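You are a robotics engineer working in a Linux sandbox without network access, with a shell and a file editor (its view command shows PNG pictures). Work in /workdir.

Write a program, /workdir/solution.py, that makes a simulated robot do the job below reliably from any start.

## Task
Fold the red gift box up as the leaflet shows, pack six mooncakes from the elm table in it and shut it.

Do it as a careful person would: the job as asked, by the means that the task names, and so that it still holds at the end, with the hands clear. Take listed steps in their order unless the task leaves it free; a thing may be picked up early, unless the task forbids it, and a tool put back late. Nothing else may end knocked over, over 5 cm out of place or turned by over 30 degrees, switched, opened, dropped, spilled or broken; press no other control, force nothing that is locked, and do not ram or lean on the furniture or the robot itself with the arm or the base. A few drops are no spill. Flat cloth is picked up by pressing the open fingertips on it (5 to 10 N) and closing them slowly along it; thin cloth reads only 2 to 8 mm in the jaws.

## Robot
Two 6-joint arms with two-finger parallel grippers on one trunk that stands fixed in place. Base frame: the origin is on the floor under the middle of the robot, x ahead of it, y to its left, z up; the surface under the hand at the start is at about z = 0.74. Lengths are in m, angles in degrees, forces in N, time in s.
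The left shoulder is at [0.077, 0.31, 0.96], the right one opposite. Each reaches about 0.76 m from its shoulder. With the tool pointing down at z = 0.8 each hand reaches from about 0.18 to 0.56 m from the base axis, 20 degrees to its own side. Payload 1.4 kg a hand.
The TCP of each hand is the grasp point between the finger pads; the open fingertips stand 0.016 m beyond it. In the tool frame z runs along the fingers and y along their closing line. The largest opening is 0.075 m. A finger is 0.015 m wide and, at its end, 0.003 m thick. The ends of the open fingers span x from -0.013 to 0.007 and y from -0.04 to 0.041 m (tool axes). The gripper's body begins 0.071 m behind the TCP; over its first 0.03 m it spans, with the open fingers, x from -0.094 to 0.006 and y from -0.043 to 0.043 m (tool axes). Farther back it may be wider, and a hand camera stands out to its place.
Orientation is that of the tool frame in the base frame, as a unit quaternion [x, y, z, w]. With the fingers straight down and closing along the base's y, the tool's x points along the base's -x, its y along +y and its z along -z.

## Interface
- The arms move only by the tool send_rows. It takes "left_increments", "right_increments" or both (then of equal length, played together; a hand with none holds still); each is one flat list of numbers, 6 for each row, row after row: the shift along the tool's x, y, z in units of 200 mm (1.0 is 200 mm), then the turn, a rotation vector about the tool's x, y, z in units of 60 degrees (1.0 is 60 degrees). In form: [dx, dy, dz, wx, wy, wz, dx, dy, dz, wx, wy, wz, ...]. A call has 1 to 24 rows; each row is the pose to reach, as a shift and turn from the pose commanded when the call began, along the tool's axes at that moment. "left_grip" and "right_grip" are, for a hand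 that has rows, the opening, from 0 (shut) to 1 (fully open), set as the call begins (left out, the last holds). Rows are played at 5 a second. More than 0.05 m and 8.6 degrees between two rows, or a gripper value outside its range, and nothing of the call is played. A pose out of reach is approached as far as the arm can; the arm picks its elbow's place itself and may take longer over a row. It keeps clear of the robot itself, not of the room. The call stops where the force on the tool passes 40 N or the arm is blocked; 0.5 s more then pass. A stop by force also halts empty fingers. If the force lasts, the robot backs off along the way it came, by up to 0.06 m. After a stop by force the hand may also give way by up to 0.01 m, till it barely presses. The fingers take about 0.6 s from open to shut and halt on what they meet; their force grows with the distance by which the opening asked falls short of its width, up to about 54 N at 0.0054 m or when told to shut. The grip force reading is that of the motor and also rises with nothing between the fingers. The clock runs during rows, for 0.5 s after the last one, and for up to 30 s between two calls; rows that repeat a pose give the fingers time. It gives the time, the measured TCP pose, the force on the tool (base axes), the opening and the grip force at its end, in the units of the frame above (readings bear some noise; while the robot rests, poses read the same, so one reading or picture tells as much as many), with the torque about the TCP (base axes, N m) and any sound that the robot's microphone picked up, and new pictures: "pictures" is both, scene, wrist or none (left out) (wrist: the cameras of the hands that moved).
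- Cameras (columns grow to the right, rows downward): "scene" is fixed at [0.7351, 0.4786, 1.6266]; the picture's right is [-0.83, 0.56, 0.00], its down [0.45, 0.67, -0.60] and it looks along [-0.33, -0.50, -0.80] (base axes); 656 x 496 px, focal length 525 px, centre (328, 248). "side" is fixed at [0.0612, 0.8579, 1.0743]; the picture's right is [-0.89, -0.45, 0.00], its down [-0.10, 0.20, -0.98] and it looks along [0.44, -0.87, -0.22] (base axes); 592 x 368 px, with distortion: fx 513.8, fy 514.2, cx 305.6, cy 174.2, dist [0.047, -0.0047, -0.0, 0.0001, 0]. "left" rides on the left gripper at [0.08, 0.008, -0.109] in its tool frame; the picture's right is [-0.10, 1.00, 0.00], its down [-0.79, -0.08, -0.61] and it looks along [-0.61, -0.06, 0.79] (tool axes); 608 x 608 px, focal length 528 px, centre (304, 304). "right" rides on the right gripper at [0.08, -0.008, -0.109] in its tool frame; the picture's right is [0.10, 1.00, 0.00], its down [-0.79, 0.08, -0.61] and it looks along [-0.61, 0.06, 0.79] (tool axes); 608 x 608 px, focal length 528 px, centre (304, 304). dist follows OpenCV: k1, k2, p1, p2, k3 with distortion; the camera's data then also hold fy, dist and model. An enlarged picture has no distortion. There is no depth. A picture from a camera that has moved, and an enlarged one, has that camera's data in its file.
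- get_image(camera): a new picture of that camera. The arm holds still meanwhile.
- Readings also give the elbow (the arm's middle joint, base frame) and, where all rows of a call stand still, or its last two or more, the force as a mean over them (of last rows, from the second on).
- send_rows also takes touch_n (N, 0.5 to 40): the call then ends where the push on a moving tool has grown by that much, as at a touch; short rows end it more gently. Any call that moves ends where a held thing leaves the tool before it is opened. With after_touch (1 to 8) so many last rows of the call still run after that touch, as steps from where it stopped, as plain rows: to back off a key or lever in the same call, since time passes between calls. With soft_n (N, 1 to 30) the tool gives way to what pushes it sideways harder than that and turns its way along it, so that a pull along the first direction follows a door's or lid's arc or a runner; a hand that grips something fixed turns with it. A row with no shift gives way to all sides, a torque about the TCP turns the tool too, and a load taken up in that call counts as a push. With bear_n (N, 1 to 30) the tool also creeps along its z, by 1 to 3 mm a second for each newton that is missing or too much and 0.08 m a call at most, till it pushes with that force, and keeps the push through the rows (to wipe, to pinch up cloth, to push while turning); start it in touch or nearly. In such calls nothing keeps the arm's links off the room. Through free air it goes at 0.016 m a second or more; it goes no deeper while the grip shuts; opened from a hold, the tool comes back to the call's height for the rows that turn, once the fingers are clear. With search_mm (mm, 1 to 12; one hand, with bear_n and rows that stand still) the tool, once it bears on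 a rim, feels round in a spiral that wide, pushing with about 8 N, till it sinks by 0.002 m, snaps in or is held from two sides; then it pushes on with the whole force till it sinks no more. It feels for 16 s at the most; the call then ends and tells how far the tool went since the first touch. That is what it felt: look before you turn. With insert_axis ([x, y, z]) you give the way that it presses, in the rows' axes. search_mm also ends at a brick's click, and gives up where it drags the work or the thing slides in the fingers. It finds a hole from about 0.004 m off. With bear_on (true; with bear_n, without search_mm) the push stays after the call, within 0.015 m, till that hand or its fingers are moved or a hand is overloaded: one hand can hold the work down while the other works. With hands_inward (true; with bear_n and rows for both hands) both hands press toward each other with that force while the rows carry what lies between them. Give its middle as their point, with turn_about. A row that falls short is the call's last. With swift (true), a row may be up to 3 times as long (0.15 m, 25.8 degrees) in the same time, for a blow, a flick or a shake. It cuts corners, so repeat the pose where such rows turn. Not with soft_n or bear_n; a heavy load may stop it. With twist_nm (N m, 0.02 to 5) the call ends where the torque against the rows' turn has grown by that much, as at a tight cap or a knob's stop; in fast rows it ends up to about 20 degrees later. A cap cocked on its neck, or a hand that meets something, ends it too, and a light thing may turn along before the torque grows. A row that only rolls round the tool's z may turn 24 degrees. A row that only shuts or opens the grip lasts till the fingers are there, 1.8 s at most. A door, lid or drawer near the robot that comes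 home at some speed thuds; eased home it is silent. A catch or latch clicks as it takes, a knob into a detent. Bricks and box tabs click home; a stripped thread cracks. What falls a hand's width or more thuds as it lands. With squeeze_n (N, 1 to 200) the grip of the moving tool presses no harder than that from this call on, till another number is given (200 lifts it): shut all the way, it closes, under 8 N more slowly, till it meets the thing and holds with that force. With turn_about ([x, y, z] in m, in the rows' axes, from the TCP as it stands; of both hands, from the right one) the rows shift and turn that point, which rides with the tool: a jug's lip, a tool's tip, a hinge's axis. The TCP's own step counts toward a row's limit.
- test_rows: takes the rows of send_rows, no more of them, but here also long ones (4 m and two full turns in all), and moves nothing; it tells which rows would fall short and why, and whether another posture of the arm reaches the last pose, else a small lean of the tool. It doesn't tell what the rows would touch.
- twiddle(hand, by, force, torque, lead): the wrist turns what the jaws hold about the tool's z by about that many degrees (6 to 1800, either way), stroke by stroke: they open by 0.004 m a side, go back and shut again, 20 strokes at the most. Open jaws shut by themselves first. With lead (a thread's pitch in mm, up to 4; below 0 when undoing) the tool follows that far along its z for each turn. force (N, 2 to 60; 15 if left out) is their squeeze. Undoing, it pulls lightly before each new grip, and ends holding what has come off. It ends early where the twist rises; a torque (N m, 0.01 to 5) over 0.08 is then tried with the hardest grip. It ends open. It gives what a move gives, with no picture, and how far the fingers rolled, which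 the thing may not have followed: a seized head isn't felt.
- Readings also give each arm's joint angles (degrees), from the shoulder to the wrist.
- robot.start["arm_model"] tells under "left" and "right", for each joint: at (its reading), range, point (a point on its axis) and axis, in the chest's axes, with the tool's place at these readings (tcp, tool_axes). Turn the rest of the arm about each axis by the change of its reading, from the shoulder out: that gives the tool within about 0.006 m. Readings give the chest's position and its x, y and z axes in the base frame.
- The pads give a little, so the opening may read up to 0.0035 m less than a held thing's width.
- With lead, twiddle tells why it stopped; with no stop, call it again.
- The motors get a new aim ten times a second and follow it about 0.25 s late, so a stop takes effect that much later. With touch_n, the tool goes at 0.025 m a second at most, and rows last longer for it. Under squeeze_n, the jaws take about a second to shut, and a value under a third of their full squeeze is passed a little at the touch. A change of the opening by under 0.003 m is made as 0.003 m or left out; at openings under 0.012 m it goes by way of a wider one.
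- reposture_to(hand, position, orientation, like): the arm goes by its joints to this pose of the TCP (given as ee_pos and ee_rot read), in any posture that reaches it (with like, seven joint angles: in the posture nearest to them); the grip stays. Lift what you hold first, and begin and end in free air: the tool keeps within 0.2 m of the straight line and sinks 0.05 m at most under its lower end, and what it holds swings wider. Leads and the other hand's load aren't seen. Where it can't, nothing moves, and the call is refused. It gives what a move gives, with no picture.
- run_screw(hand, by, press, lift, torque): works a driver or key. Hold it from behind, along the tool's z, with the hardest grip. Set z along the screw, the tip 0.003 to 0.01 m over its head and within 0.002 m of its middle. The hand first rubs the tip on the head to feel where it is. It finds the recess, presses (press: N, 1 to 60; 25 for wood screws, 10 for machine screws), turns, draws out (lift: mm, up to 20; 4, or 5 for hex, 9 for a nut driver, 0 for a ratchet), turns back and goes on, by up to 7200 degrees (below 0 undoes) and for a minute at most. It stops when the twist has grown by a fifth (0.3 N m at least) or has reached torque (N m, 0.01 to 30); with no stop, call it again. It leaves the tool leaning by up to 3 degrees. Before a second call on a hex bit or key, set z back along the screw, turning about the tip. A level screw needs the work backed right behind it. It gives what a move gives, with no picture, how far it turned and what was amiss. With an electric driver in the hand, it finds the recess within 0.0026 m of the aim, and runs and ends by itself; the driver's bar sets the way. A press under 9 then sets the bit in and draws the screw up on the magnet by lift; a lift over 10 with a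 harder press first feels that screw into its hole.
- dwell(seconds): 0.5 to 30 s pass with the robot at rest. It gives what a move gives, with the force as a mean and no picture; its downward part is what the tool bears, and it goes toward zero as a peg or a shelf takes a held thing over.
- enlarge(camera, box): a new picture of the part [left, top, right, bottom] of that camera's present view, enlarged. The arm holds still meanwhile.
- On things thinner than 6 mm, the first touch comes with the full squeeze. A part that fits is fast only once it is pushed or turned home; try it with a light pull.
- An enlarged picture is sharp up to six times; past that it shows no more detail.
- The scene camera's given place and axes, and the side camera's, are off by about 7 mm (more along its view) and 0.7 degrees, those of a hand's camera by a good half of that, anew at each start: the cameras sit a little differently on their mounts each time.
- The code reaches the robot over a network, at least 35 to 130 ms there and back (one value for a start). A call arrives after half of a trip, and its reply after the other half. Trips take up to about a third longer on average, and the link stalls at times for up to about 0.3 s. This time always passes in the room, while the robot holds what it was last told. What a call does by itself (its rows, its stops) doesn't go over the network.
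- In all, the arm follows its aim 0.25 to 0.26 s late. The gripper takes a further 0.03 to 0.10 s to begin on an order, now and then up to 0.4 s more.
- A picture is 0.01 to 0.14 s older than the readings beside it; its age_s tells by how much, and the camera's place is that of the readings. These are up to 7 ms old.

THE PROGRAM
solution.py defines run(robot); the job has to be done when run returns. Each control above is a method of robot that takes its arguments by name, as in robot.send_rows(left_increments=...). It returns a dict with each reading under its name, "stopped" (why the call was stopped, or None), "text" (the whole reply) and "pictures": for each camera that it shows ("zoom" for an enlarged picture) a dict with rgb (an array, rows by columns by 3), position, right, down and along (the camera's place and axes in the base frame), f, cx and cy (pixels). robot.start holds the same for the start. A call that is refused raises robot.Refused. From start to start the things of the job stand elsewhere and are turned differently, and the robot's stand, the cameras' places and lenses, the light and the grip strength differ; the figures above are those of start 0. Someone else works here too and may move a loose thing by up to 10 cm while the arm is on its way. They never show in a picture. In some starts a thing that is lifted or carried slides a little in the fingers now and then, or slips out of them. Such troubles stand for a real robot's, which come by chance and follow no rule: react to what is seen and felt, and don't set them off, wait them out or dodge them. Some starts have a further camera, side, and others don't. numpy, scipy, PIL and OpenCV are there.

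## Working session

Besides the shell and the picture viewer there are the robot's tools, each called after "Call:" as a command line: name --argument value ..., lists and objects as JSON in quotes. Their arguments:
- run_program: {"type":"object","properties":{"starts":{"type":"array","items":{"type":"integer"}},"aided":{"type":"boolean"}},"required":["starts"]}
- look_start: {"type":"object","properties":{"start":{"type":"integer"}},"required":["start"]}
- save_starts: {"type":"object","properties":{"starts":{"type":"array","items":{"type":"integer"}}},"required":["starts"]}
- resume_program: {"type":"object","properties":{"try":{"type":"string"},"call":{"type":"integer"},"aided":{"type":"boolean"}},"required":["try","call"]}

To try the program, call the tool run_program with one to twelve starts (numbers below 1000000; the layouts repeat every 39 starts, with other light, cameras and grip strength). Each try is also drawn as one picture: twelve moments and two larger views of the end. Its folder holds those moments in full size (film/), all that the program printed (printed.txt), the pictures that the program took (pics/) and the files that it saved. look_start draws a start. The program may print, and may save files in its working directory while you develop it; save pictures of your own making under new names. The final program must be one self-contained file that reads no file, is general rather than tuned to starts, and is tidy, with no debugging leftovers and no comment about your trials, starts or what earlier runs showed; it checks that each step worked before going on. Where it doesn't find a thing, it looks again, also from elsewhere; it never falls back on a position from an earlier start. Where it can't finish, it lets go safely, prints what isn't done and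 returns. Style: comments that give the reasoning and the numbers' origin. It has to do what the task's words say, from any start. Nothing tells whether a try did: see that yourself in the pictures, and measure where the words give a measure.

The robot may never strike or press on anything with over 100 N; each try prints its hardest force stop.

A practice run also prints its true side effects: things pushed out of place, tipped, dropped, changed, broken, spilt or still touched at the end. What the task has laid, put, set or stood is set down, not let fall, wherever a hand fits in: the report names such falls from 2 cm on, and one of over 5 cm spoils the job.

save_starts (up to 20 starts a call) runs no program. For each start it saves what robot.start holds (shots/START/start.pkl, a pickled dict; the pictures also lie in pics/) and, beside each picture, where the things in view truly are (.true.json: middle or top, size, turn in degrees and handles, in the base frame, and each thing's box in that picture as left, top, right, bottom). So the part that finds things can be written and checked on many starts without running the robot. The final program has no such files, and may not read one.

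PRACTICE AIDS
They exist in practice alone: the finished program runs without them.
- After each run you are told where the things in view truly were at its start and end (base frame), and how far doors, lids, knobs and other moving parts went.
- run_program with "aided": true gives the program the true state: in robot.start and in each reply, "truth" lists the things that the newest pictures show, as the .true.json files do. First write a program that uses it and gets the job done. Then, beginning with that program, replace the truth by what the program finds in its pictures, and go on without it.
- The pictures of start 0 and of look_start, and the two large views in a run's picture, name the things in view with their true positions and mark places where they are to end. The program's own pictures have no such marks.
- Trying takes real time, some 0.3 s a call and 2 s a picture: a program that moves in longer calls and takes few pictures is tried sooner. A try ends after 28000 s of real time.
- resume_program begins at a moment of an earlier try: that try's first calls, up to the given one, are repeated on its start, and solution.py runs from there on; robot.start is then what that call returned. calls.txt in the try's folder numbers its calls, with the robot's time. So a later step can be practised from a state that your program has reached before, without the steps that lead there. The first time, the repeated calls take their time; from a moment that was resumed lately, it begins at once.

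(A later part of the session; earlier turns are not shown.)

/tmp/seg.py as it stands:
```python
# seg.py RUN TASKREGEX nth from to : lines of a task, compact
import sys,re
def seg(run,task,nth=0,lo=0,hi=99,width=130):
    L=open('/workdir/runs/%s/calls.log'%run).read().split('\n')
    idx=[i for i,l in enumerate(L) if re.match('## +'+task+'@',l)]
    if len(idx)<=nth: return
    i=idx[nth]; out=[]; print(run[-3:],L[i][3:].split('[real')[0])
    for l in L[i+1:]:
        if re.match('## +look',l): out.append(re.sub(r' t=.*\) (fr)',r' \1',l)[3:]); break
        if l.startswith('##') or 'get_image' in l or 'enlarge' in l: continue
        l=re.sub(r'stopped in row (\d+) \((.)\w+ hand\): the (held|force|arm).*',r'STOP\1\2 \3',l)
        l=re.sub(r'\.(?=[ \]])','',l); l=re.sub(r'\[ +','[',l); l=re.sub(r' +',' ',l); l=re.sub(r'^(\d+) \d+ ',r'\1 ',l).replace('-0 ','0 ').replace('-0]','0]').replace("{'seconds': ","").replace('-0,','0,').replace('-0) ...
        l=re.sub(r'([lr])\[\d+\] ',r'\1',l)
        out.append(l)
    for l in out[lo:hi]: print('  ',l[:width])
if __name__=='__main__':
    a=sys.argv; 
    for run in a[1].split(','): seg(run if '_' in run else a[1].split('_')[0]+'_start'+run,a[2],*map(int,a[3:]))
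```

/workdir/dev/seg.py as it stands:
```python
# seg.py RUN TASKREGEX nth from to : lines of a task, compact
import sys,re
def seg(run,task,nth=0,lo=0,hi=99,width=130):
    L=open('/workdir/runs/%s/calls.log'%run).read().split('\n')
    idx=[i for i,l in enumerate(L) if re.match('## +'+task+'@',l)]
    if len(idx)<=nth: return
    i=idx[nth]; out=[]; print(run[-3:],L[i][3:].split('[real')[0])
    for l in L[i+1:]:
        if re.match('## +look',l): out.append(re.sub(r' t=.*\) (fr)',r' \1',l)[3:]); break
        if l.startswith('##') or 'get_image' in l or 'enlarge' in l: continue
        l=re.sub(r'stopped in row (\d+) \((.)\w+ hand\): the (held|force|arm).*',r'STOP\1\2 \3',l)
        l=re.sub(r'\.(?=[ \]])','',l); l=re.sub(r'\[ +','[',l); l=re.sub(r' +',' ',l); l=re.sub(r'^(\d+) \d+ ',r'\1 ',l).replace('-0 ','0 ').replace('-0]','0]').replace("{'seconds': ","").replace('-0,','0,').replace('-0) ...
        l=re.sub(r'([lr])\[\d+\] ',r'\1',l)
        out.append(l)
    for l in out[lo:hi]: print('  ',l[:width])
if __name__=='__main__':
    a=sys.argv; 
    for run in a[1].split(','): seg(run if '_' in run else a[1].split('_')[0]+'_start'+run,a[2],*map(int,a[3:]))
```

```bash
cd /workdir; cat src/2_carton.py | sed -n 1,114p
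```

```text
# ------------------------------------------------------------------------------------------------
# The carton. Box frame: the origin is on the table under the middle of the floor panel, y points
# to the lid, z up; +x is the "near" side. The outlines are the die line in mm, measured on
# pictures of the flat blank. Creases lie in the card's middle plane.

CARD = 2.7 * MM
NEAR, FAR = 1, -1
CAKE_RADIUS, CAKE_HEIGHT = 24 * MM, 26 * MM
# The cakes' tops when packed: 10 mm between them, and room along the walls for the wings and the flap.
SPOTS = [np.array([x, y, CARD + CAKE_HEIGHT]) for x, y in MM * grid((-58, 0, 58), (34, -23))]


def die_line():
    """name: (parent, point on the crease, axis that folds the panel up, outline anticlockwise)."""
    def mirrored(*half):
        return list(half) + [(-x, y) for x, y in half[::-1]]

    panels = {
        "floor": (None, (0, 0), X, mirrored((96.4, -74.1), (96.4, 74.2))),
        "front": ("floor", (0, -74.1), -X, mirrored((97.9, -115.2), (97.9, -74.1))),
        "rim": ("front", (0, -115.2), -X, mirrored((94.1, -121.9), (94.1, -115.2))),
        "inner": ("rim", (0, -121.9), -X, mirrored((90.9, -162), (94.1, -121.9))),
        "back": ("floor", (0, 74.2), X, mirrored((96.4, 74.2), (96.4, 115.2))),
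        "lid": ("back", (0, 115.2), X, mirrored((92.5, 115.2), (92.5, 253.1))),
        "flap": ("lid", (0, 253.1), X, mirrored((87, 253.1), (75.5, 285.6))),
    }
    halves = {
        "side": ("floor", (96.4, 0), -Y, [(96.4, -70.7), (137.5, -70.7), (137.5, 70.7), (96.4, 70.7)]),
        "front ear": ("side", (118, -70.7), -X,
                      [(100, -70.7), (100, -124.8), (125.7, -124.8), (135.6, -104.8), (135.6, -70.7)]),
        "back ear": ("side", (118, 70.7), X,
                     [(100, 70.7), (135.6, 70.7), (135.6, 98.9), (125.6, 118.8), (100, 118.8)]),
        "wing": ("lid", (92.2, 184), -Y, [(92.2, 121.1), (96.9, 122.1), (101.9, 124.4), (110.7, 132.9),
                                          (117.9, 143.5), (125, 157.4), (125, 233.5), (92.2, 245.9)]),
    }
    for (name, (parent, (x, y), axis, outline)), s in itertools.product(halves.items(), (NEAR, FAR)):
        panels[name, s] = ((parent, s) if parent in halves else parent, (s * x, y), axis * [1, s, 1],
                           [(s * a, b) for a, b in outline[::s]])
    return {name: (parent, np.array([x * MM, y * MM, CARD / 2]), axis, np.array(outline) * MM)
            for name, (parent, (x, y), axis, outline) in panels.items()}


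def lineage(name):
    """The creases between a panel and the floor, its own first."""
    return [] if name == "floor" else [name] + lineage(PANELS[name][0])


def borders(outline):
    """The corners of an outline, each with the step to the next and that edge's outward normal."""
    steps = np.roll(outline, -1, 0) - outline
    return outline, steps, unit(steps[:, ::-1] * [1, -1])


def half_planes(outline):
    """An outline as eight half planes (normal x, normal y, offset)."""
    corners, _, normals = borders(outline)
    return np.resize(np.column_stack([normals, (normals * corners).sum(1)]), (8, 3))


PANELS = die_line()
NAMES = list(PANELS)
CREASES = NAMES[1:]
HINGES = {name: hinge(*PANELS[name][1:3]) for name in CREASES}
HALF_PLANES = np.array([half_planes(panel[3]) for panel in PANELS.values()])
CARRIES = np.array([[crease in lineage(name) for name in NAMES] for crease in CREASES])
# With its tabs in their slots, the front wall holds these creases fast.
LOCKED = {"front": 89.3, "rim": 80, "inner": 99, **{("side", s): 88.3 for s in (NEAR, FAR)},
          **{("front ear", s): 89.7 for s in (NEAR, FAR)}}


def fold(angles):
    """Each panel's motion from its place in the flat blank, for the creases' angles in their order."""
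    motions = np.zeros(angles.shape[:-1] + (len(NAMES), 4, 4)) + np.eye(4)
    for k, name in enumerate(CREASES):
        parent = motions[..., NAMES.index(PANELS[name][0]), :, :]
        motions[..., k + 1, :, :] = parent @ spin(HINGES[name], angles[..., k])
    return motions


def motion_of(name, folds):
    return functools.reduce(np.matmul, [spin(HINGES[c], folds.get(c, 0.0)) for c in lineage(name)[::-1]])


def on_panel(name, along, out, up=0.0):
    """A point of the flat blank by its place along a crease, out from it and over the card's middle."""
    _, point, axis, _ = PANELS[name]
    return point + along * axis + out * cross(Z, axis) + up * Z


def beside(local, smear=None):
    """How far points, each drawn out both ways by a smear, lie outside the outlines, in each panel's frame."""
    planes = HALF_PLANES.astype(local.dtype)
    beyond = planes[..., :2] @ local[..., :2].swapaxes(-1, -2) - planes[..., 2:]
    if smear is not None:
        beyond -= abs(planes[..., :2] @ smear[..., :2].swapaxes(-1, -2))
    return beyond.max(-2)


def panel_rims(spacing=5 * MM):
    """Points round each panel: place, outward normal, panel number, and whether the card is cut there."""
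    rows = [(*(corner + share * step), *normal, number)
            for number, panel in enumerate(PANELS.values()) for corner, step, normal in zip(*borders(panel[3]))
            for count in [int(length(step) / spacing)] for share in (np.arange(count) + 0.5) / max(count, 1)]
    rows = np.array(rows)
    at, out = (np.column_stack([rows[:, k:k + 2], 0 * rows[:, 0]]) for k in (0, 2))
    # The two tabs stand 2.9 mm proud of the inner wall's free edge.
    at[(at[:, 1] < -161 * MM) & (abs(abs(at[:, 0]) - 53 * MM) < 17 * MM), 1] -= 2.9 * MM
    cut = beside(np.tile(at + 1.5 * MM * out, (len(NAMES), 1, 1))).min(0) > 0
    return at + CARD / 2 * Z, out, rows[:, 4].astype(int), cut


RIM_AT, RIM_OUT, RIM_PANEL, RIM_CUT = panel_rims()
```

```bash
cd /workdir; python3 dev/seg.py 107_start130,132 ShutLid 1 0 14 170; grep -A30 "ShutLid@477" runs/107_start130/calls.log | grep glance | cut -c1-200;  python3 dev/seg.py 107_start131 ShutLid 1 0 14 170
```

```text
130 ShutLid@477 0.50 left (35, -1) (55, 20, 1)  
   478 l[0 -85 84] w10.4 F[0 0 0] r[-1 119 135] w0.0 F[1 0 1] B(-10,-6,0) li55 
   480 l[0 -75 40] w10.9 F[0 -1 8] B(-10,-7,0) ri82 
   481 r[0 110 72] w0.0 F[0 1 1] B(-10,-6,0) ri84 in94 ba51 
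   482 l[2 -66 42] w9.9 F[-1 -4 6] r[-1 38 69] w0.0 F[1 1 1] B(-8,0,1) li71 ba83 
   483 dwell 4} fr91 ri85 in94 ba83 li71 fl70 feN90 feF90
   484 l[2 -69 40] w10.1 F[-2 -1 7] r[-4 39 59] w0.0 F[0 -2 5] B(-8,0,1) fl69 li78 
   485 dwell 4} fr89 ri85 in94 ba85 li78 fl69 feN90 feF90
   486 l[1 -105 139] w9.6 F[-2 -1 -1] B(-8,0,1) li83 ba86 fl66 
   487 l[1 -55 142] w69.7 F[1 -2 0] B(-8,0,1) 
   489 dwell 3.5} ri85 ba86 li83 fl66 sF89 beN89 beF89 wF88
   491 dwell 3.5} ri85 ba86 li83 fl66 sF89 beN89 beF89 wF88
   492 l[1 -56 142] w74.6 F[0 0 0] B(-8,0,1) 
   493 l[35 -55 188] w74.6 F[-1 0 -1] B(-8,0,1) 
   494 r[-4 38 62] w23.9 F[2 1 2] B(-8,0,1) li86 fl55 
132 ShutLid@476 0.72 left (35, -1) (45, 20, 1)  
   477 l[0 -85 81] w9.9 F[0 0 1] r[-1 120 135] w0.0 F[2 0 0] B(-5,1,-1) 
   479 l[0 -75 41] w10.3 F[1 -1 10] B(-6,0,-1) 
   480 r[1 110 71] w0.0 F[2 1 1] B(-6,0,-1) ba51 beF87 
   481 l[7 -60 42] w10.3 F[-1 -3 7] r[1 39 69] w0.0 F[0 1 0] B(-3,13,2) ri85 li71 in94 ba85 
   482 dwell 4} fr91 ri85 in94 ba85 li71 fl70 feN90 feF90
   483 l[6 -64 41] w10.4 F[0 -1 9] r[-2 41 60] w0.0 F[2 -1 5] B(-3,13,2) li78 fl68 
   484 dwell 4} fr89 ri86 in93 ba85 li78 fl68 feN90 feF90
   485 l[1 -105 140] w9.9 F[-2 1 -1] B(-3,14,2) li84 beF89 sF89 fl61 
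   486 l[2 -56 143] w70.5 F[0 -1 1] B(-3,14,2) 
   488 dwell 3.5} ri86 ba86 li84 fl60 sF89 beN89 beF89 wF88
   490 dwell 3.5} ri86 ba86 li84 fl60 sF89 beN89 beF89 wF88
   491 l[2 -56 142] w75.0 F[0 0 0] B(-3,14,2) 
   492 l[34 -55 191] w75.0 F[-1 0 0] B(-3,14,2) 
   493 r[-3 40 62] w23.9 F[-2 0 2] B(-2,16,2) li87 fl50 
## glance ('left',) err(10,6,-0.4)   (np.float64(81.03386115560485), np.float64(85.86395711481136))
## glance ('left',) err(8,-0,-1.4) li-25 ba+4 fl+5 ri-5 the box isn't where it was (np.float64(14.05075572232429), np.float64(67.69154348738374))
## glance ('left',) err(9,7,-0.6) ri-5 in+5  (np.float64(82.56922955028114), np.float64(86.57141678298292))
131 ShutLid@490 0.53 left (0, -1) (55, -35, 1)  
   491 l[-3 -87 80] w10.3 F[0 0 0] r[-3 136 137] w0.0 F[1 1 1] B(-15,0,0) 
   493 l[-1 -76 38] w10.7 F[0 -2 8] B(-15,-1,0) 
   494 r[1 115 66] w0.0 F[-1 0 0] B(-15,-1,0) ba50 beN87 
   495 l[0 -67 40] w10.4 F[-1 -3 6] r[17 35 68] w0.0 F[0 2 0] B(-12,5,-2) li66 ba90 
   496 dwell 4} fr91 ri79 in100 ba90 li66 fl71 feN90 feF90
   497 l[-2 -71 38] w10.7 F[3 1 7] r[16 40 59] w0.0 F[2 1 8] B(-12,5,-2) fl65 li78 ba85 beN89 
   498 dwell 4} fr89 ri79 in100 ba85 li78 fl64 feF90 beN89
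   499 l[-1 -108 137] w10.3 F[-3 1 0] B(-12,5,-2) li83 ba90 fl58 
   500 l[-3 -57 141] w69.8 F[2 -1 -1] B(-12,5,-2) 
   502 l[5 -61 68] w69.8 F[3 0 0] B(-12,7,0) 
   503 r[5 106 32] w0.0 F[1 1 2] B(-12,7,0) li79 
   504 r[-1 78 26] w0.0 F[1 2 -2] B(-13,-1,0) li76 
   505 l[2 -33 67] w69.8 F[-3 1 1] r[-1 78 26] w0.0 F[0 3 -1] B(-13,-2,0) fl70 li74 
   506 l[2 -18 68] w70.5 F[0 -7 3] r[-1 75 27] w0.0 F[0 9 1] B(-13,-4,0) ba84 li76 fl105 
```

```bash
cd /workdir; wc -l src/*.py; grep -n "^class \|^def " src/6_steps.py
```

```text
   189 src/1_math.py
   114 src/2_carton.py
    81 src/3_body.py
   616 src/4_sight.py
   550 src/5_cell.py
  1022 src/6_steps.py
    94 src/7_main.py
  2666 total
17:def corner_rise(slant):
22:class Bite:
78:def take_edge(cell, side, keys):
87:def astride(bite, folds):
93:def take_side(cell, side, bite):
111:def beak(wall, outer, across, force, slant, flip, folds=(), along=0.0):
124:def outside(name, out, folds, off=0):
129:def pressing(point, tilt, azimuth, roll, width, force, **rest):
138:class Hold(Task):
164:class Pin(Hold):
180:class Clamp(Hold):
208:def tipped(angle):
213:class RaiseSides(Task):
251:class FoldSide(Task):
286:class FoldTab(Task):
306:class FoldEar(FoldTab):
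336:class CreaseRim(Task):
374:class RollFront(Task):
461:class LiftLid(Task):
492:class FoldWing(FoldTab):
523:class FoldFlap(FoldTab):
548:def shut_by(gap, flap=70):
553:class PushLid(Task):
589:class ShutLid(Task):
665:class PressLid(Task):
688:def moved(key, motion, share, **changes):
694:class Drag(Task):
727:class Carry(Task):
771:def in_the_way(cell, goal):
791:def better_place(cell, task, now):
839:class Put(Task):
859:class Pick(Put):
875:def carriage(cell, side, start, end):
911:def resting_places(cell, cake, goal):
928:class MoveCake(Task):
996:class Pack(MoveCake):
```

```bash
cd /workdir; sed -n 440,720p src/6_steps.py
```

```text
        """
        cell, free = self.cell, {"grip": 0.014, "squeeze_n": FULL_SQUEEZE, "hold": 3}
        cell.do(side, low, pace=SLOW, hold=1)
        cell.do(side, low, grip=0, squeeze_n=squeeze, hold=12)
        for here, light in ((low, 7), (top.slack(), 5), (top.slack(), 3)):
            cell.do(side, here, **free)
            if cell.clicks >= 2:
                return
            cell.do(side, top.slack(), pace=SLOW, hold=1)
            cell.do(side, top.slack(), grip=0, squeeze_n=light, hold=9)
            if cell.hands[side].squeeze < 16:
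                break
        for force in (6, 12, 18, 23):
            if cell.clicks < 2 and cell.tip(side)[2, 3] > 0.009:
                cell.do(side, top.but(force=-force * Z), pace=(0.004, 3, 3), hold=3)
        # Opened while it still pushes, the hand would hit the floor.
        here = Key(cell.tip(side))
        cell.do(side, here, hold=1)
        cell.do(side, here, **free)


class LiftLid(Task):
    """Take the flap's edge off the table and pull it up, which creases the lid and the back wall."""

    sides = ("right",)
    grid = [(14, 22), (0, -0.04, 0.04), (-30, 30), FLIPS]

    def __init__(self, cell):
        super().__init__(cell)
        self.helper = Hold(cell, (0.02, 0.035), 26)

    def keys(self, lean, *how):
        def shape(u):
            soft = np.interp(u, [0, 0.6, 1], [0, 1, 0.45])
            return {"back": 50 * u - 12 * soft, "lid": 11 * soft, "flap": 1.5 * soft}, FLAT

        bite = Bite("flap", *how)
        eased = bite.held({"back": 30, "lid": 26}, 0.017)
        return bite.lift(shape, lean, 4, (1.5, 0.5)) + [bite.held({"back": 60, "lid": 25}, 0.017, force=12 * Z),
                                                        eased, eased.but(back=0.05, width=0.03)]

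    def do(self, way, aid):
        cell, side, keys = self.cell, way.side, self.approach(way, aid)
        take_edge(cell, side, keys)
        cell.belief.expect({"back": 31, "lid": 22})
        cell.do(side, keys[-3])
        cell.wait(5)
        cell.do(side, keys[-2])
        cell.let_go(side, keys[-2], 0.03)
        self.helper.release(aid)


class FoldWing(FoldTab):
    """A wing has to stand quite square, or its edge lands on top of the side as the lid comes down.

    So the last turn goes on by the 4 degrees that the wrist lags, and it is held for longer. The lid
    follows the hand easily, so it may be raised or lowered to suit the wrist.
    """

    sides = ("right",)
    grid = [(25, 35, 45, 55, 65, 80), FLIPS, (0, 25, 50), (0, -10, 10)]
    place, lag, setting = (0.42, 0.06, 156), 4, 2 * SETTING

    def __init__(self, cell, name):
        self.cell, self.name, self.helper = cell, name, Clamp(cell)

    def keys(self, slant, flip, ahead, raised):
        sign, rest = PANELS[self.name][2][1], self.folds
        bite = Bite(self.name, sign * 0.036, -sign * slant, flip)

        def at(angle, raised=0, width=0.004):
            return bite.held({"back": rest["back"] + raised, "lid": rest["lid"], self.name: angle}, 0.018, width=width)

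        now, first = at(rest[self.name]).T, min(rest[self.name] + ahead, 100)
        start = at(first, width=0.03 + 0.0003 * ahead)
        start = start.but(now[:3, 3] - start.T[:3, 3], folds={})
        return [start.but(-0.05 * now[:3, 2]), start, at(first), at((first + 115) / 2, raised / 2), at(115, raised),
                at(OVER, raised), at(92), at(92, width=0.022).but(back=0.05)]

    def cost(self, slant, flip, ahead, raised):
        return ahead / 300 + abs(raised) / 200


class FoldFlap(FoldTab):
    """The flap is left short of square: its spring against the front wall is what keeps the lid shut."""

    sides = ("right",)
    grid = [(30, 20, 10), (0, -0.04, 0.04), SLANTS, FLIPS]
    name, place = "flap", (0.42, 0.06, 166)

    def __init__(self, cell):
        self.cell, self.helper = cell, Clamp(cell)

    def keys(self, low, *how):
        bite, rest = Bite("flap", *how), self.folds
        start = bite.held(rest, 0.016, width=0.034)

        def at(raised, angle, **rest):
            return bite.held({"back": raised / 2, "lid": raised / 2, "flap": angle}, 0.017, **rest)

        return [start.but(back=0.05), start, start.but(width=0.004),
                at((low + rest["back"] + rest["lid"]) / 2, max(60, rest["flap"])), at(low, 95),
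                at(low, 120, force=2 * Y - 2 * Z), at(45, 68), at(45, 68, width=0.022).but(back=0.05)]

    def cost(self, low, along, slant, flip):
        return (30 - low) / 200 + abs(slant) / 400


def shut_by(gap, flap=70):
    """The creases with the lid so many degrees short of level."""
    return {"back": 88, "lid": 92 - gap, "flap": flap}


class PushLid(Task):
    """The shut fingers sweep the back wall upright from behind, push the lid over, and brace the wall."""

    grid = [(45, 55), SLANTS[:5], FLIPS]

    def keys(self, lean, *how):
        def finger(point, tilt, force, folds):
            return beak("back", point, 2 * heading(90 - tilt)[1::-1], force, *how, folds)

        def on(back, lid, out, tilt, force=(0, 0), off=1):
            folds = {"back": back, "lid": lid}
            return finger(outside("lid", out, folds, off), tilt, force, folds)

        back, lid = self.folds["back"], self.folds["lid"]
        if lid < 40:
            behind = np.interp(back + lid, [30, 60], [0, 28])  # a lid that stands high may still be sinking back
            sweep = [on(back, lid, 175, 55, off=25 + behind), on(back, lid, 112, 55, off=22 + behind),
                     on(max(back, 30), 40, 108, 55), on(max(back, 45), 55, 85, 52, (1, 0)),
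                     on(58, 52, 40, 50, (3, 0)), finger((87, 31), 48, (6, 0), {"back": 72, "lid": 35}),
                     finger((76, 28), 45, (7, 0), {"back": 90, "lid": 30}),
                     on(88, -8, 60, 50, off=25), on(88, 2, 110, 50, off=8),
                     on(88, 30, 80, 45, (4, -3), 0), on(88, 48, 73, 42, (2.7, -2.7), 0), on(88, 60, 65, 42, (1.8, -3), 0)]
        else:
            # A lid that has been shut before gives way sooner than the wall, and its wings would land
            # on the back ears. So it is pushed close to its crease.
            sweep = [on(back, lid, 90, 55, off=45), on(back, lid, 28, 52, off=20)] + [
                on(np.interp(u, [0, 4], [back, 88]), np.interp(u, [0, 4, 8], [lid, max(lid, 54), 63]), 28, 48,
                   (np.interp(u, [0, 4, 8, 9], [1, 7, 7, 2]), np.interp(u, [0, 3, 8], [0, -1, -7])), 0) for u in range(10)]
        return sweep + [on(88, 66, 52, 42, off=30)] + [
            finger(point, lean, (force, 0), shut_by(20))
            for point, force in (((110, 85), 0), ((105, 27), 0), ((77, 27), 1), ((77, 27), 8), ((100, 32), 0), ((120, 90), 0))]

    def cost(self, lean, slant, flip):
        return abs(slant) / 200


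class ShutLid(Task):
    """The left hand lays one finger's face on the flap and the other's tip on the lid, and turns both down.

    So pushed the flap stands well past square, and its edge passes inside the front wall. Before
    that, this hand bears on the front wall's outer edge so that the right one can't push the box away.
    """

    sides = ("left",)
    grid = [SLANTS[:5], FLIPS]
    together = [(np.s_[1:2], np.s_[:12]), (np.s_[2:6], np.s_[11:12]), (np.s_[5:6], np.s_[12:15]), (np.s_[6:12], np.s_[15:17])]
    place = FoldFlap.place
    TUCKED, SPAN, PACE = 108, 70, (0.008, 6, 6)

    def __init__(self, cell):
        super().__init__(cell)
        self.helper = PushLid(cell)

    def keys(self, slant, flip):
        def key(gap, force, short=0, up=0):
            folds, cover = shut_by(gap, self.TUCKED), self.SPAN * np.sin(np.radians(self.TUCKED - 90)) - CARD / 2 / MM
            tip = outside("flap", cover, folds)
            normal = outside("flap", cover, folds, 1) - tip
            tip = tip + short * (outside("lid", 1, folds) - outside("lid", 0, folds)) + (0, up)
            key = beak("front", tip * [-1, 1], -self.SPAN * normal, force, slant, flip,
                       folds if short < 10 else shut_by(gap))
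            return key.but(at=key.width / 2 * np.sign(key.T[1, 1]) * Y)

        def rocked(gap, angle, force, up=0):
            """Lifted straight off, the outer finger would drag the flap out; so the inner one stays and presses."""
            inner = outside("lid", 138 - self.SPAN * np.cos(np.radians(self.TUCKED - 90)), shut_by(gap)) + (0, up)
            across = self.SPAN * heading(angle - gap)[:2]
            key = beak("front", (inner - across) * [-1, 1], across, force, slant, flip, shut_by(gap, 90 + max(angle, 0)))
            return key.but(at=key.width / 2 * np.sign(key.T[1, 1]) * Y)

        seat, ready = beak("front", (76, 36), (7, 7.5), (0, -8), slant, flip), key(18, (0, 0), 36, 65)
        return [seat.slack([0, -0.012, 0.04]), seat, seat.slack([0, -0.04, 0.004], 0.022), ready.but(-0.05 * Y), ready,
                key(18, (0, -3), 36), key(19, (2, -3), 14), key(22, (7, -4)), key(15, (7, -4.5)), key(7, (7, -4.5)),
                rocked(6, 9, (2, -8)), rocked(1, -4, (0, -9)), rocked(1, -4, (0, 0), 60)]

    def cost(self, slant, flip):
        return abs(slant) / 300

    def do(self, way, aid):
        cell, left = self.cell, self.keys(*way.how)
        cell.travel({"left": left[0], "right": self.helper.keys(*aid.how)[0].but(width=0)})
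        cell.glance("left")
        right = self.helper.keys(*aid.how)
        cell.do("left", left[1].slack(back=0.006), left[1].slack(-0.002 * Z), left[1], pace=SLOW)
        cell.do("right", right[1])
        for part in (right[2:7], right[7:12]):
            cell.both({"right": part, "left": [left[1].but(force=left[1].force - key.force * Y) for key in part]},
                      (0.012, 6, 6))
            cell.wait(4)
        cell.belief.expect({"back": 90, "lid": 58})
        cell.do("left", left[1].slack(), left[1].slack(back=0.022), *left[2:4])
        cell.do("left", left[4], grip=left[4].width, hold=1)
        cell.hands["left"].anchor()
        cell.glance("left")
        cell.do("left", left[5], pace=SLOW)
        cell.do("right", *right[12:15])
        cell.hands["right"].anchor()
        cell.do("right", right[15])
        cell.both({"left": left[6:7], "right": right[15:16]}, self.PACE)
        for extra in (0, 2, 4):
            for key in left[7:10]:
                cell.both({"left": [key.but(force=key.force + extra * Y)],
                           "right": [right[16].but(force=right[16].force - extra * Y)]}, self.PACE, hold=1)
            # If the flap has landed on the rim, it holds the hand some 12 mm too high.
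            if cell.tip("left")[2, 3] < key.T[2, 3] + 0.006:
                break
        cell.belief.expect({"back": 86, "lid": 92, "flap": 87})
        cell.both({"left": left[10:12], "right": [right[16].but(force=right[16].force / k) for k in (2, 4)]}, self.PACE)
        cell.wait(3)
        cell.both({"left": [left[11].slack(), left[12]], "right": right[17:]}, STEADY)


class PressLid(Task):
    """Press the lid home near its front edge."""

    grid = [(0, 15, 30), AZIMUTHS]

    def keys(self, tilt, azimuth):
        key = pressing([0, -0.042, 0.045], tilt, azimuth, 0, 0, 10, touch=LID)
        return [key.slack(0.06 * Z), key.slack(0.004 * Z), key]

    def cost(self, tilt, azimuth):
        return tilt / 200

    def do(self, way, aid):
        cell, keys = self.cell, self.approach(way, aid)
        cell.do(way.side, *keys[1:], pace=(0.008, 6, 4))
        cell.belief.expect({"back": 86, "lid": 95, "flap": 85})
        cell.wait(4)
        cell.do(way.side, *keys[1::-1])


# ------------------------------------------------------------------------------------------------
# Moving the box to where the wrists can reach round it. The box frame stays put during a move.

def moved(key, motion, share, **changes):
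    part = blend(on_table(0, 0, 0), shift(TABLE * Z) @ motion, share)
    part = shift(-TABLE * Z) @ part
    return key.but(T=part @ key.T, floor=part, **changes)


class Drag(Task):
    """The flat blank slides under the fingertips of both hands, though by less than half of their way."""

    sides = ("left",)
    PRESS, FOLLOWS, STRIDES = 7, 0.45, (2, 1.4, 0.8)

    def __init__(self, cell, goal, places=(-0.095, -0.05)):
        super().__init__(cell)
        self.goal, self.motion = goal, inverse(cell.belief.box) @ goal
        self.grid = [places, (0, 0.05), (5, 20, 35), range(90, 271, 45), (0, 180)]
        self.helper = Drag(cell, goal, (0.2, 0.16)) if places[0] < 0 else None

    def keys(self, y, x, *lean):
        key = pressing([x, y, CARD], *lean, 0.03, self.PRESS, touch=("floor",) + FRONT + LID)
        way = apply(self.motion, key.T[:3, 3]) - key.T[:3, 3]
        pull = key.force + 0.4 * self.PRESS * way / max(length(way), 0.02)  # the table's friction
        end = moved(key, self.motion, 1)
        return [key.slack(0.05 * Z), key] + [moved(key, self.motion, u, force=pull) for u in (0.2, 0.6, 1)] + [end.slack(0.05 * Z)]

    def cost(self, y, x, tilt, azimuth, roll):
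        return tilt / 200

    def do(self, way, aid):
        cell, keys = self.cell, {way.side: self.keys(*way.how), aid.side: self.helper.keys(*aid.how)}
        cell.travel({side: keys[side][0] for side in keys})
        cell.glance(way.side)
        cell.both({side: [k[1].slack(0.005 * Z), k[1].slack(-0.004 * Z), k[1]] for side, k in keys.items()})
```

```bash
cd /workdir; sed -n 1,135p src/6_steps.py; cat src/7_main.py
```

```text
# ------------------------------------------------------------------------------------------------
# Taking hold of card. A crease is stiff up to some 25 degrees and soft beyond. Let go, it springs
# back to about 0.58 of the angle at which it was held, if that lasted 8 s or more; so a panel that
# is to stand square by itself is held near 147 degrees.

FLAT = np.eye(4)
SETTING = 9
OVER = 147
PANEL_LENGTH = {"side": 41.1 * MM, "inner": 40.1 * MM, "flap": 32.5 * MM}
SLANTS, FLIPS = (0, -20, 20, -35, 35, -50, 50), (1, -1)
AZIMUTHS = range(0, 360, 30)
FRONT, LID, EARS = ("front", "rim", "inner"), ("back", "lid", "flap"), ("front ear", "back ear")


def corner_rise(slant):
    """A slanted finger stands on a corner of its end, so its middle is higher."""
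    return 4 * MM * abs(np.sin(np.radians(slant)))


class Bite:
    """A way for the jaws to take a panel: where along its crease, how slanted, and which way round."""

    def __init__(self, name, along, slant, flip):
        self.name, self.along, self.slant, self.flip = name, along, slant, flip
        self.axis = PANELS[name][2]
        self.out = cross(Z, self.axis)
        self.touch = (name, PANELS[name][0])

    def axes(self, slant):
        """The fingers on the flat panel's faces, pointing at its crease."""
        z = turn(Z, slant) @ -self.out
        return np.column_stack([cross(self.flip * Z, z), self.flip * Z, z])

    def held(self, folds, out, floor=FLAT, width=0.004, force=NONE):
        """The panel between the jaws, their tips so far out from the crease."""
        T = floor @ motion_of(self.name, folds) @ pose(self.axes(self.slant), on_panel(self.name, self.along, out))
        return Key(T, width, force, folds=folds, touch=self.touch, floor=floor)

    def edge(self, folds, floor):
        length_of_panel = PANEL_LENGTH[self.name if self.name in PANEL_LENGTH else self.name[0]]
        return apply(floor @ motion_of(self.name, folds), on_panel(self.name, self.along, length_of_panel, -CARD / 2))

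    def lift(self, shape, lean, push, loads):
        """Keys that take a panel off the table; shape gives the carton's folds and floor along the way.

        The outer finger lands beside the free edge and lifts it by friction. The edge hangs on a
        corner of the finger's end, so once there is room below, the hand slants and skews to walk
        that corner under it. Then the card slides in between the fingers.
        """
        clear, keys = 0.024 * 0.2 / self.edge(*shape(0.2))[2], []
        for share, width, depth, slant, skew in (
                (0, 0.07, 0, 0, -6), (0.8 * clear, 0.06, 0, 0, -6), (clear, 0.06, 0, self.slant, -6),
                (clear + 0.06, 0.045, 0, self.slant, 5), (0.6, 0.03, 0, self.slant, 2),
                (1, 0.019, 0, self.slant, 0), (1, 0.019, 0.024, self.slant, 0)):
            folds, floor = shape(share)
            edge = self.edge(folds, floor)
            rise = unit(self.edge(*shape(share + 0.01)) - edge)
            force = push * cross(self.axis, rise) + np.interp(share, [0, 0.4, 1], [0, *loads]) * rise
            R = turn(self.axis, 83 - (lean - 7) * share ** 2) @ turn(self.out, skew * np.sign(self.slant))
            tip = edge + R @ (width / 2 * Z - (depth - corner_rise(slant)) * self.out)
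            keys.append(Key(pose(R @ self.axes(slant), tip), width, force, -self.flip * width / 2 * Y, folds, self.touch, floor))
        beside = keys[0].but(0.012 * self.out, force=-6 * Z)
        return [beside.slack(0.05 * Z), beside, keys[0].but(force=keys[0].force - 4 * Z)] + keys[1:]

    def straddle(self, width, inside, press=8):
        """Both fingertips level with the floor, the inner one bearing on it so far inside the crease."""
        return self.held({self.name: 90}, 0).but(
            self.out * (width / 2 - inside) + (CARD / 2 + 1.25 * corner_rise(self.slant)) * Z,
            width=width, force=-press * Z, at=self.flip * width / 2 * Y, folds={})


LIFT_KEYS = 9
SIDE_HOLD = 0.022  # nearer to the crease, the inner finger would jam in the fold


def take_edge(cell, side, keys):
    """Play a lift and shut the jaws on the card."""
    cell.land(side, keys[1])
    cell.do(side, keys[2], pace=(0.008, 6, 3))
    for key in keys[3:LIFT_KEYS]:
        cell.do(side, key, pace=(0.012, 4, 5), grip=key.width)
    cell.pinch(side, key.but(force=key.force / 2))


def astride(bite, folds):
    """The open jaws on both sides of a side's crease; the floor has to be pinned only if the side lies low."""
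    key = bite.straddle(0.066, 0.012)
    return key if folds[bite.name] < 42 else key.slack(0.018 * Z)


def take_side(cell, side, bite):
    """The outer finger wipes a side upright as the jaws shut. Gives their distance from the crease.

    Up to some 60 degrees the side's edge sticks to the pad and lifts the hand, so the push stays on.
    """
    key = astride(bite, cell.belief.folds)
    if key.force.any():
        cell.land(side, key)
        for width, inside in ((0.04, 0.008), (0.02, 0.006), (0.01, 0.004)):
            key = bite.straddle(width, inside, 12)
            cell.do(side, key, grip=width, hold=2)
    else:
        cell.do(side, key)
        key = bite.held({bite.name: 90}, SIDE_HOLD, force=-2 * Z)
    cell.pinch(side, key)
    return np.clip(cell.tip(side)[2, 3] - CARD / 2, 0.014, 0.032)


def beak(wall, outer, across, force, slant, flip, folds=(), along=0.0):
    """The jaws at the front or back wall, seen from the side, in mm.

    outer is the outer fingertip, out from the box's middle and up; across leads from it to the
    other fingertip, inward and up; the force is inward and up too.
    """
    s = 1 if wall == "back" else -1
    outer, across = MM * np.array([0, s * outer[0], outer[1]]), MM * np.array([0, -s * across[0], across[1]])
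    R = turn(X, angle_about(-s * Y, across, X) + 90 * s) @ Bite(wall, 0, slant, flip).axes(slant)
    T = pose(R, outer + across / 2 + corner_rise(slant) * Z + along * X)
    return Key(T, length(across), (0, -s * force[0], force[1]), folds=folds, touch=FRONT + LID)


def outside(name, out, folds, off=0):
    """The y and z of a point so far out on a panel's outer face and so far off it, all in mm."""
    return apply(motion_of(name, folds), on_panel(name, 0, out * MM, -CARD / 2 - off * MM))[1:] / MM


def pressing(point, tilt, azimuth, roll, width, force, **rest):
    """The fingertips bearing on a level face."""
    R = aim(heading(azimuth, tilt), -heading(azimuth + roll))
    return Key(pose(R, np.asarray(point) + corner_rise(tilt) * Z), width, -force * Z, **rest)


# ------------------------------------------------------------------------------------------------


# ------------------------------------------------------------------------------------------------
# The job.

GOES = 7  # at any one step


def next_task(cell):
    """The first of the leaflet's steps that the creases show to be undone; None when the box is shut."""
    folds, goes = cell.belief.folds, cell.goes

    def short(name, wanted, enough):
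        """After two goes at a crease, a smaller angle has to do."""
        return folds[name] < (wanted if goes[name] < 2 else enough)

    opening = 180 - folds["back"] - folds["lid"]
    if not cell.belief.locked:
        if min(folds["side", s] for s in (NEAR, FAR)) < 12:
            return RaiseSides(cell)
        for s in (NEAR, FAR):
            # Laying a side over would crush an ear that is in already.
            if short(("side", s), 84, 78) and max(folds[ear, s] for ear in EARS) < 20:
                return FoldSide(cell, s)
        creased = folds["rim"] + folds["inner"] > 35
        for (ear, wanted, enough), s in itertools.product((("back ear", 81, 72), ("front ear", 72, 55)), (NEAR, FAR)):
            hidden = ear == "front ear" and goes["RollFront"]
            if short((ear, s), enough if creased else wanted, enough) and not hidden:
                return FoldEar(cell, (ear, s))
        if not creased:
            return CreaseRim(cell)
        for s in (NEAR, FAR):
            if folds["side", s] < 82.5 and goes["upright", s] <= goes["RollFront"]:
                return FoldSide(cell, s, ears_in=True)
        return RollFront(cell)
    if opening < 15 and len(cell.room.packed) >= len(SPOTS):
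        return PressLid(cell) if opening > 4 or not goes["PressLid"] else None
    if opening > 150 and not cell.room.packed and folds["flap"] < 30:
        return LiftLid(cell)
    for name in (("wing", FAR), ("wing", NEAR)):
        # Once the flap is in, it bars the hand's way to the wings.
        if short(name, 84, 72) and folds["flap"] < 40:
            return FoldWing(cell, name)
    if short("flap", 56, 45):
        return FoldFlap(cell)
    return Pack(cell) if len(cell.room.packed) < len(SPOTS) else ShutLid(cell)


def advance(cell, task):
    """Do a task, or move the box if the task has too little room where the box stands."""
    goes, (score, way, aid) = cell.goes, task.plan(cell.belief.box)
    if score < GOOD - 0.1 * goes["moves", task.name] and goes["moves", task.name] < 5:
        move = task.detour(score) if isinstance(task, Pack) else better_place(cell, task, score)
        if move:
            goes["moves", task.name] += 1
            task, (score, way, aid) = move
    goes[task.name] += 1
    if score < -0.8:
        raise Trouble("no way is free")
    try:
        task.do(way, aid)
    except Trouble:
        cell.tried.update((its.task.name, its.side, its.how) for its in (way, aid) if its)
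        raise


def run(robot):
    cell = Cell(robot)
    try:
        cell.calibrate()
        for _ in range(90):
            # A cake that isn't known could be swept off the table by the box.
            if cell.room.missing and (cell.goes["search"] < 4 or not cell.room.loose):
                with contextlib.suppress(Trouble):
                    cell.seek_cakes()
            task = next_task(cell)
            if task is None:
                return
            if cell.goes[task.name] >= GOES:
                raise Trouble(f"{task.name} doesn't work out")
            went_well = True
            try:
                advance(cell, task)
            except Trouble as trouble:
                print(f"{task.name}: {trouble}")
                went_well = False
                cell.back_off()
            if cell.clicks >= 2:
                cell.belief.lock()
            cell.look(went_well)
        raise Trouble("it takes too many steps")
    except Trouble as trouble:
        cell.back_off()
        print(f"Not done: {trouble}.")
```

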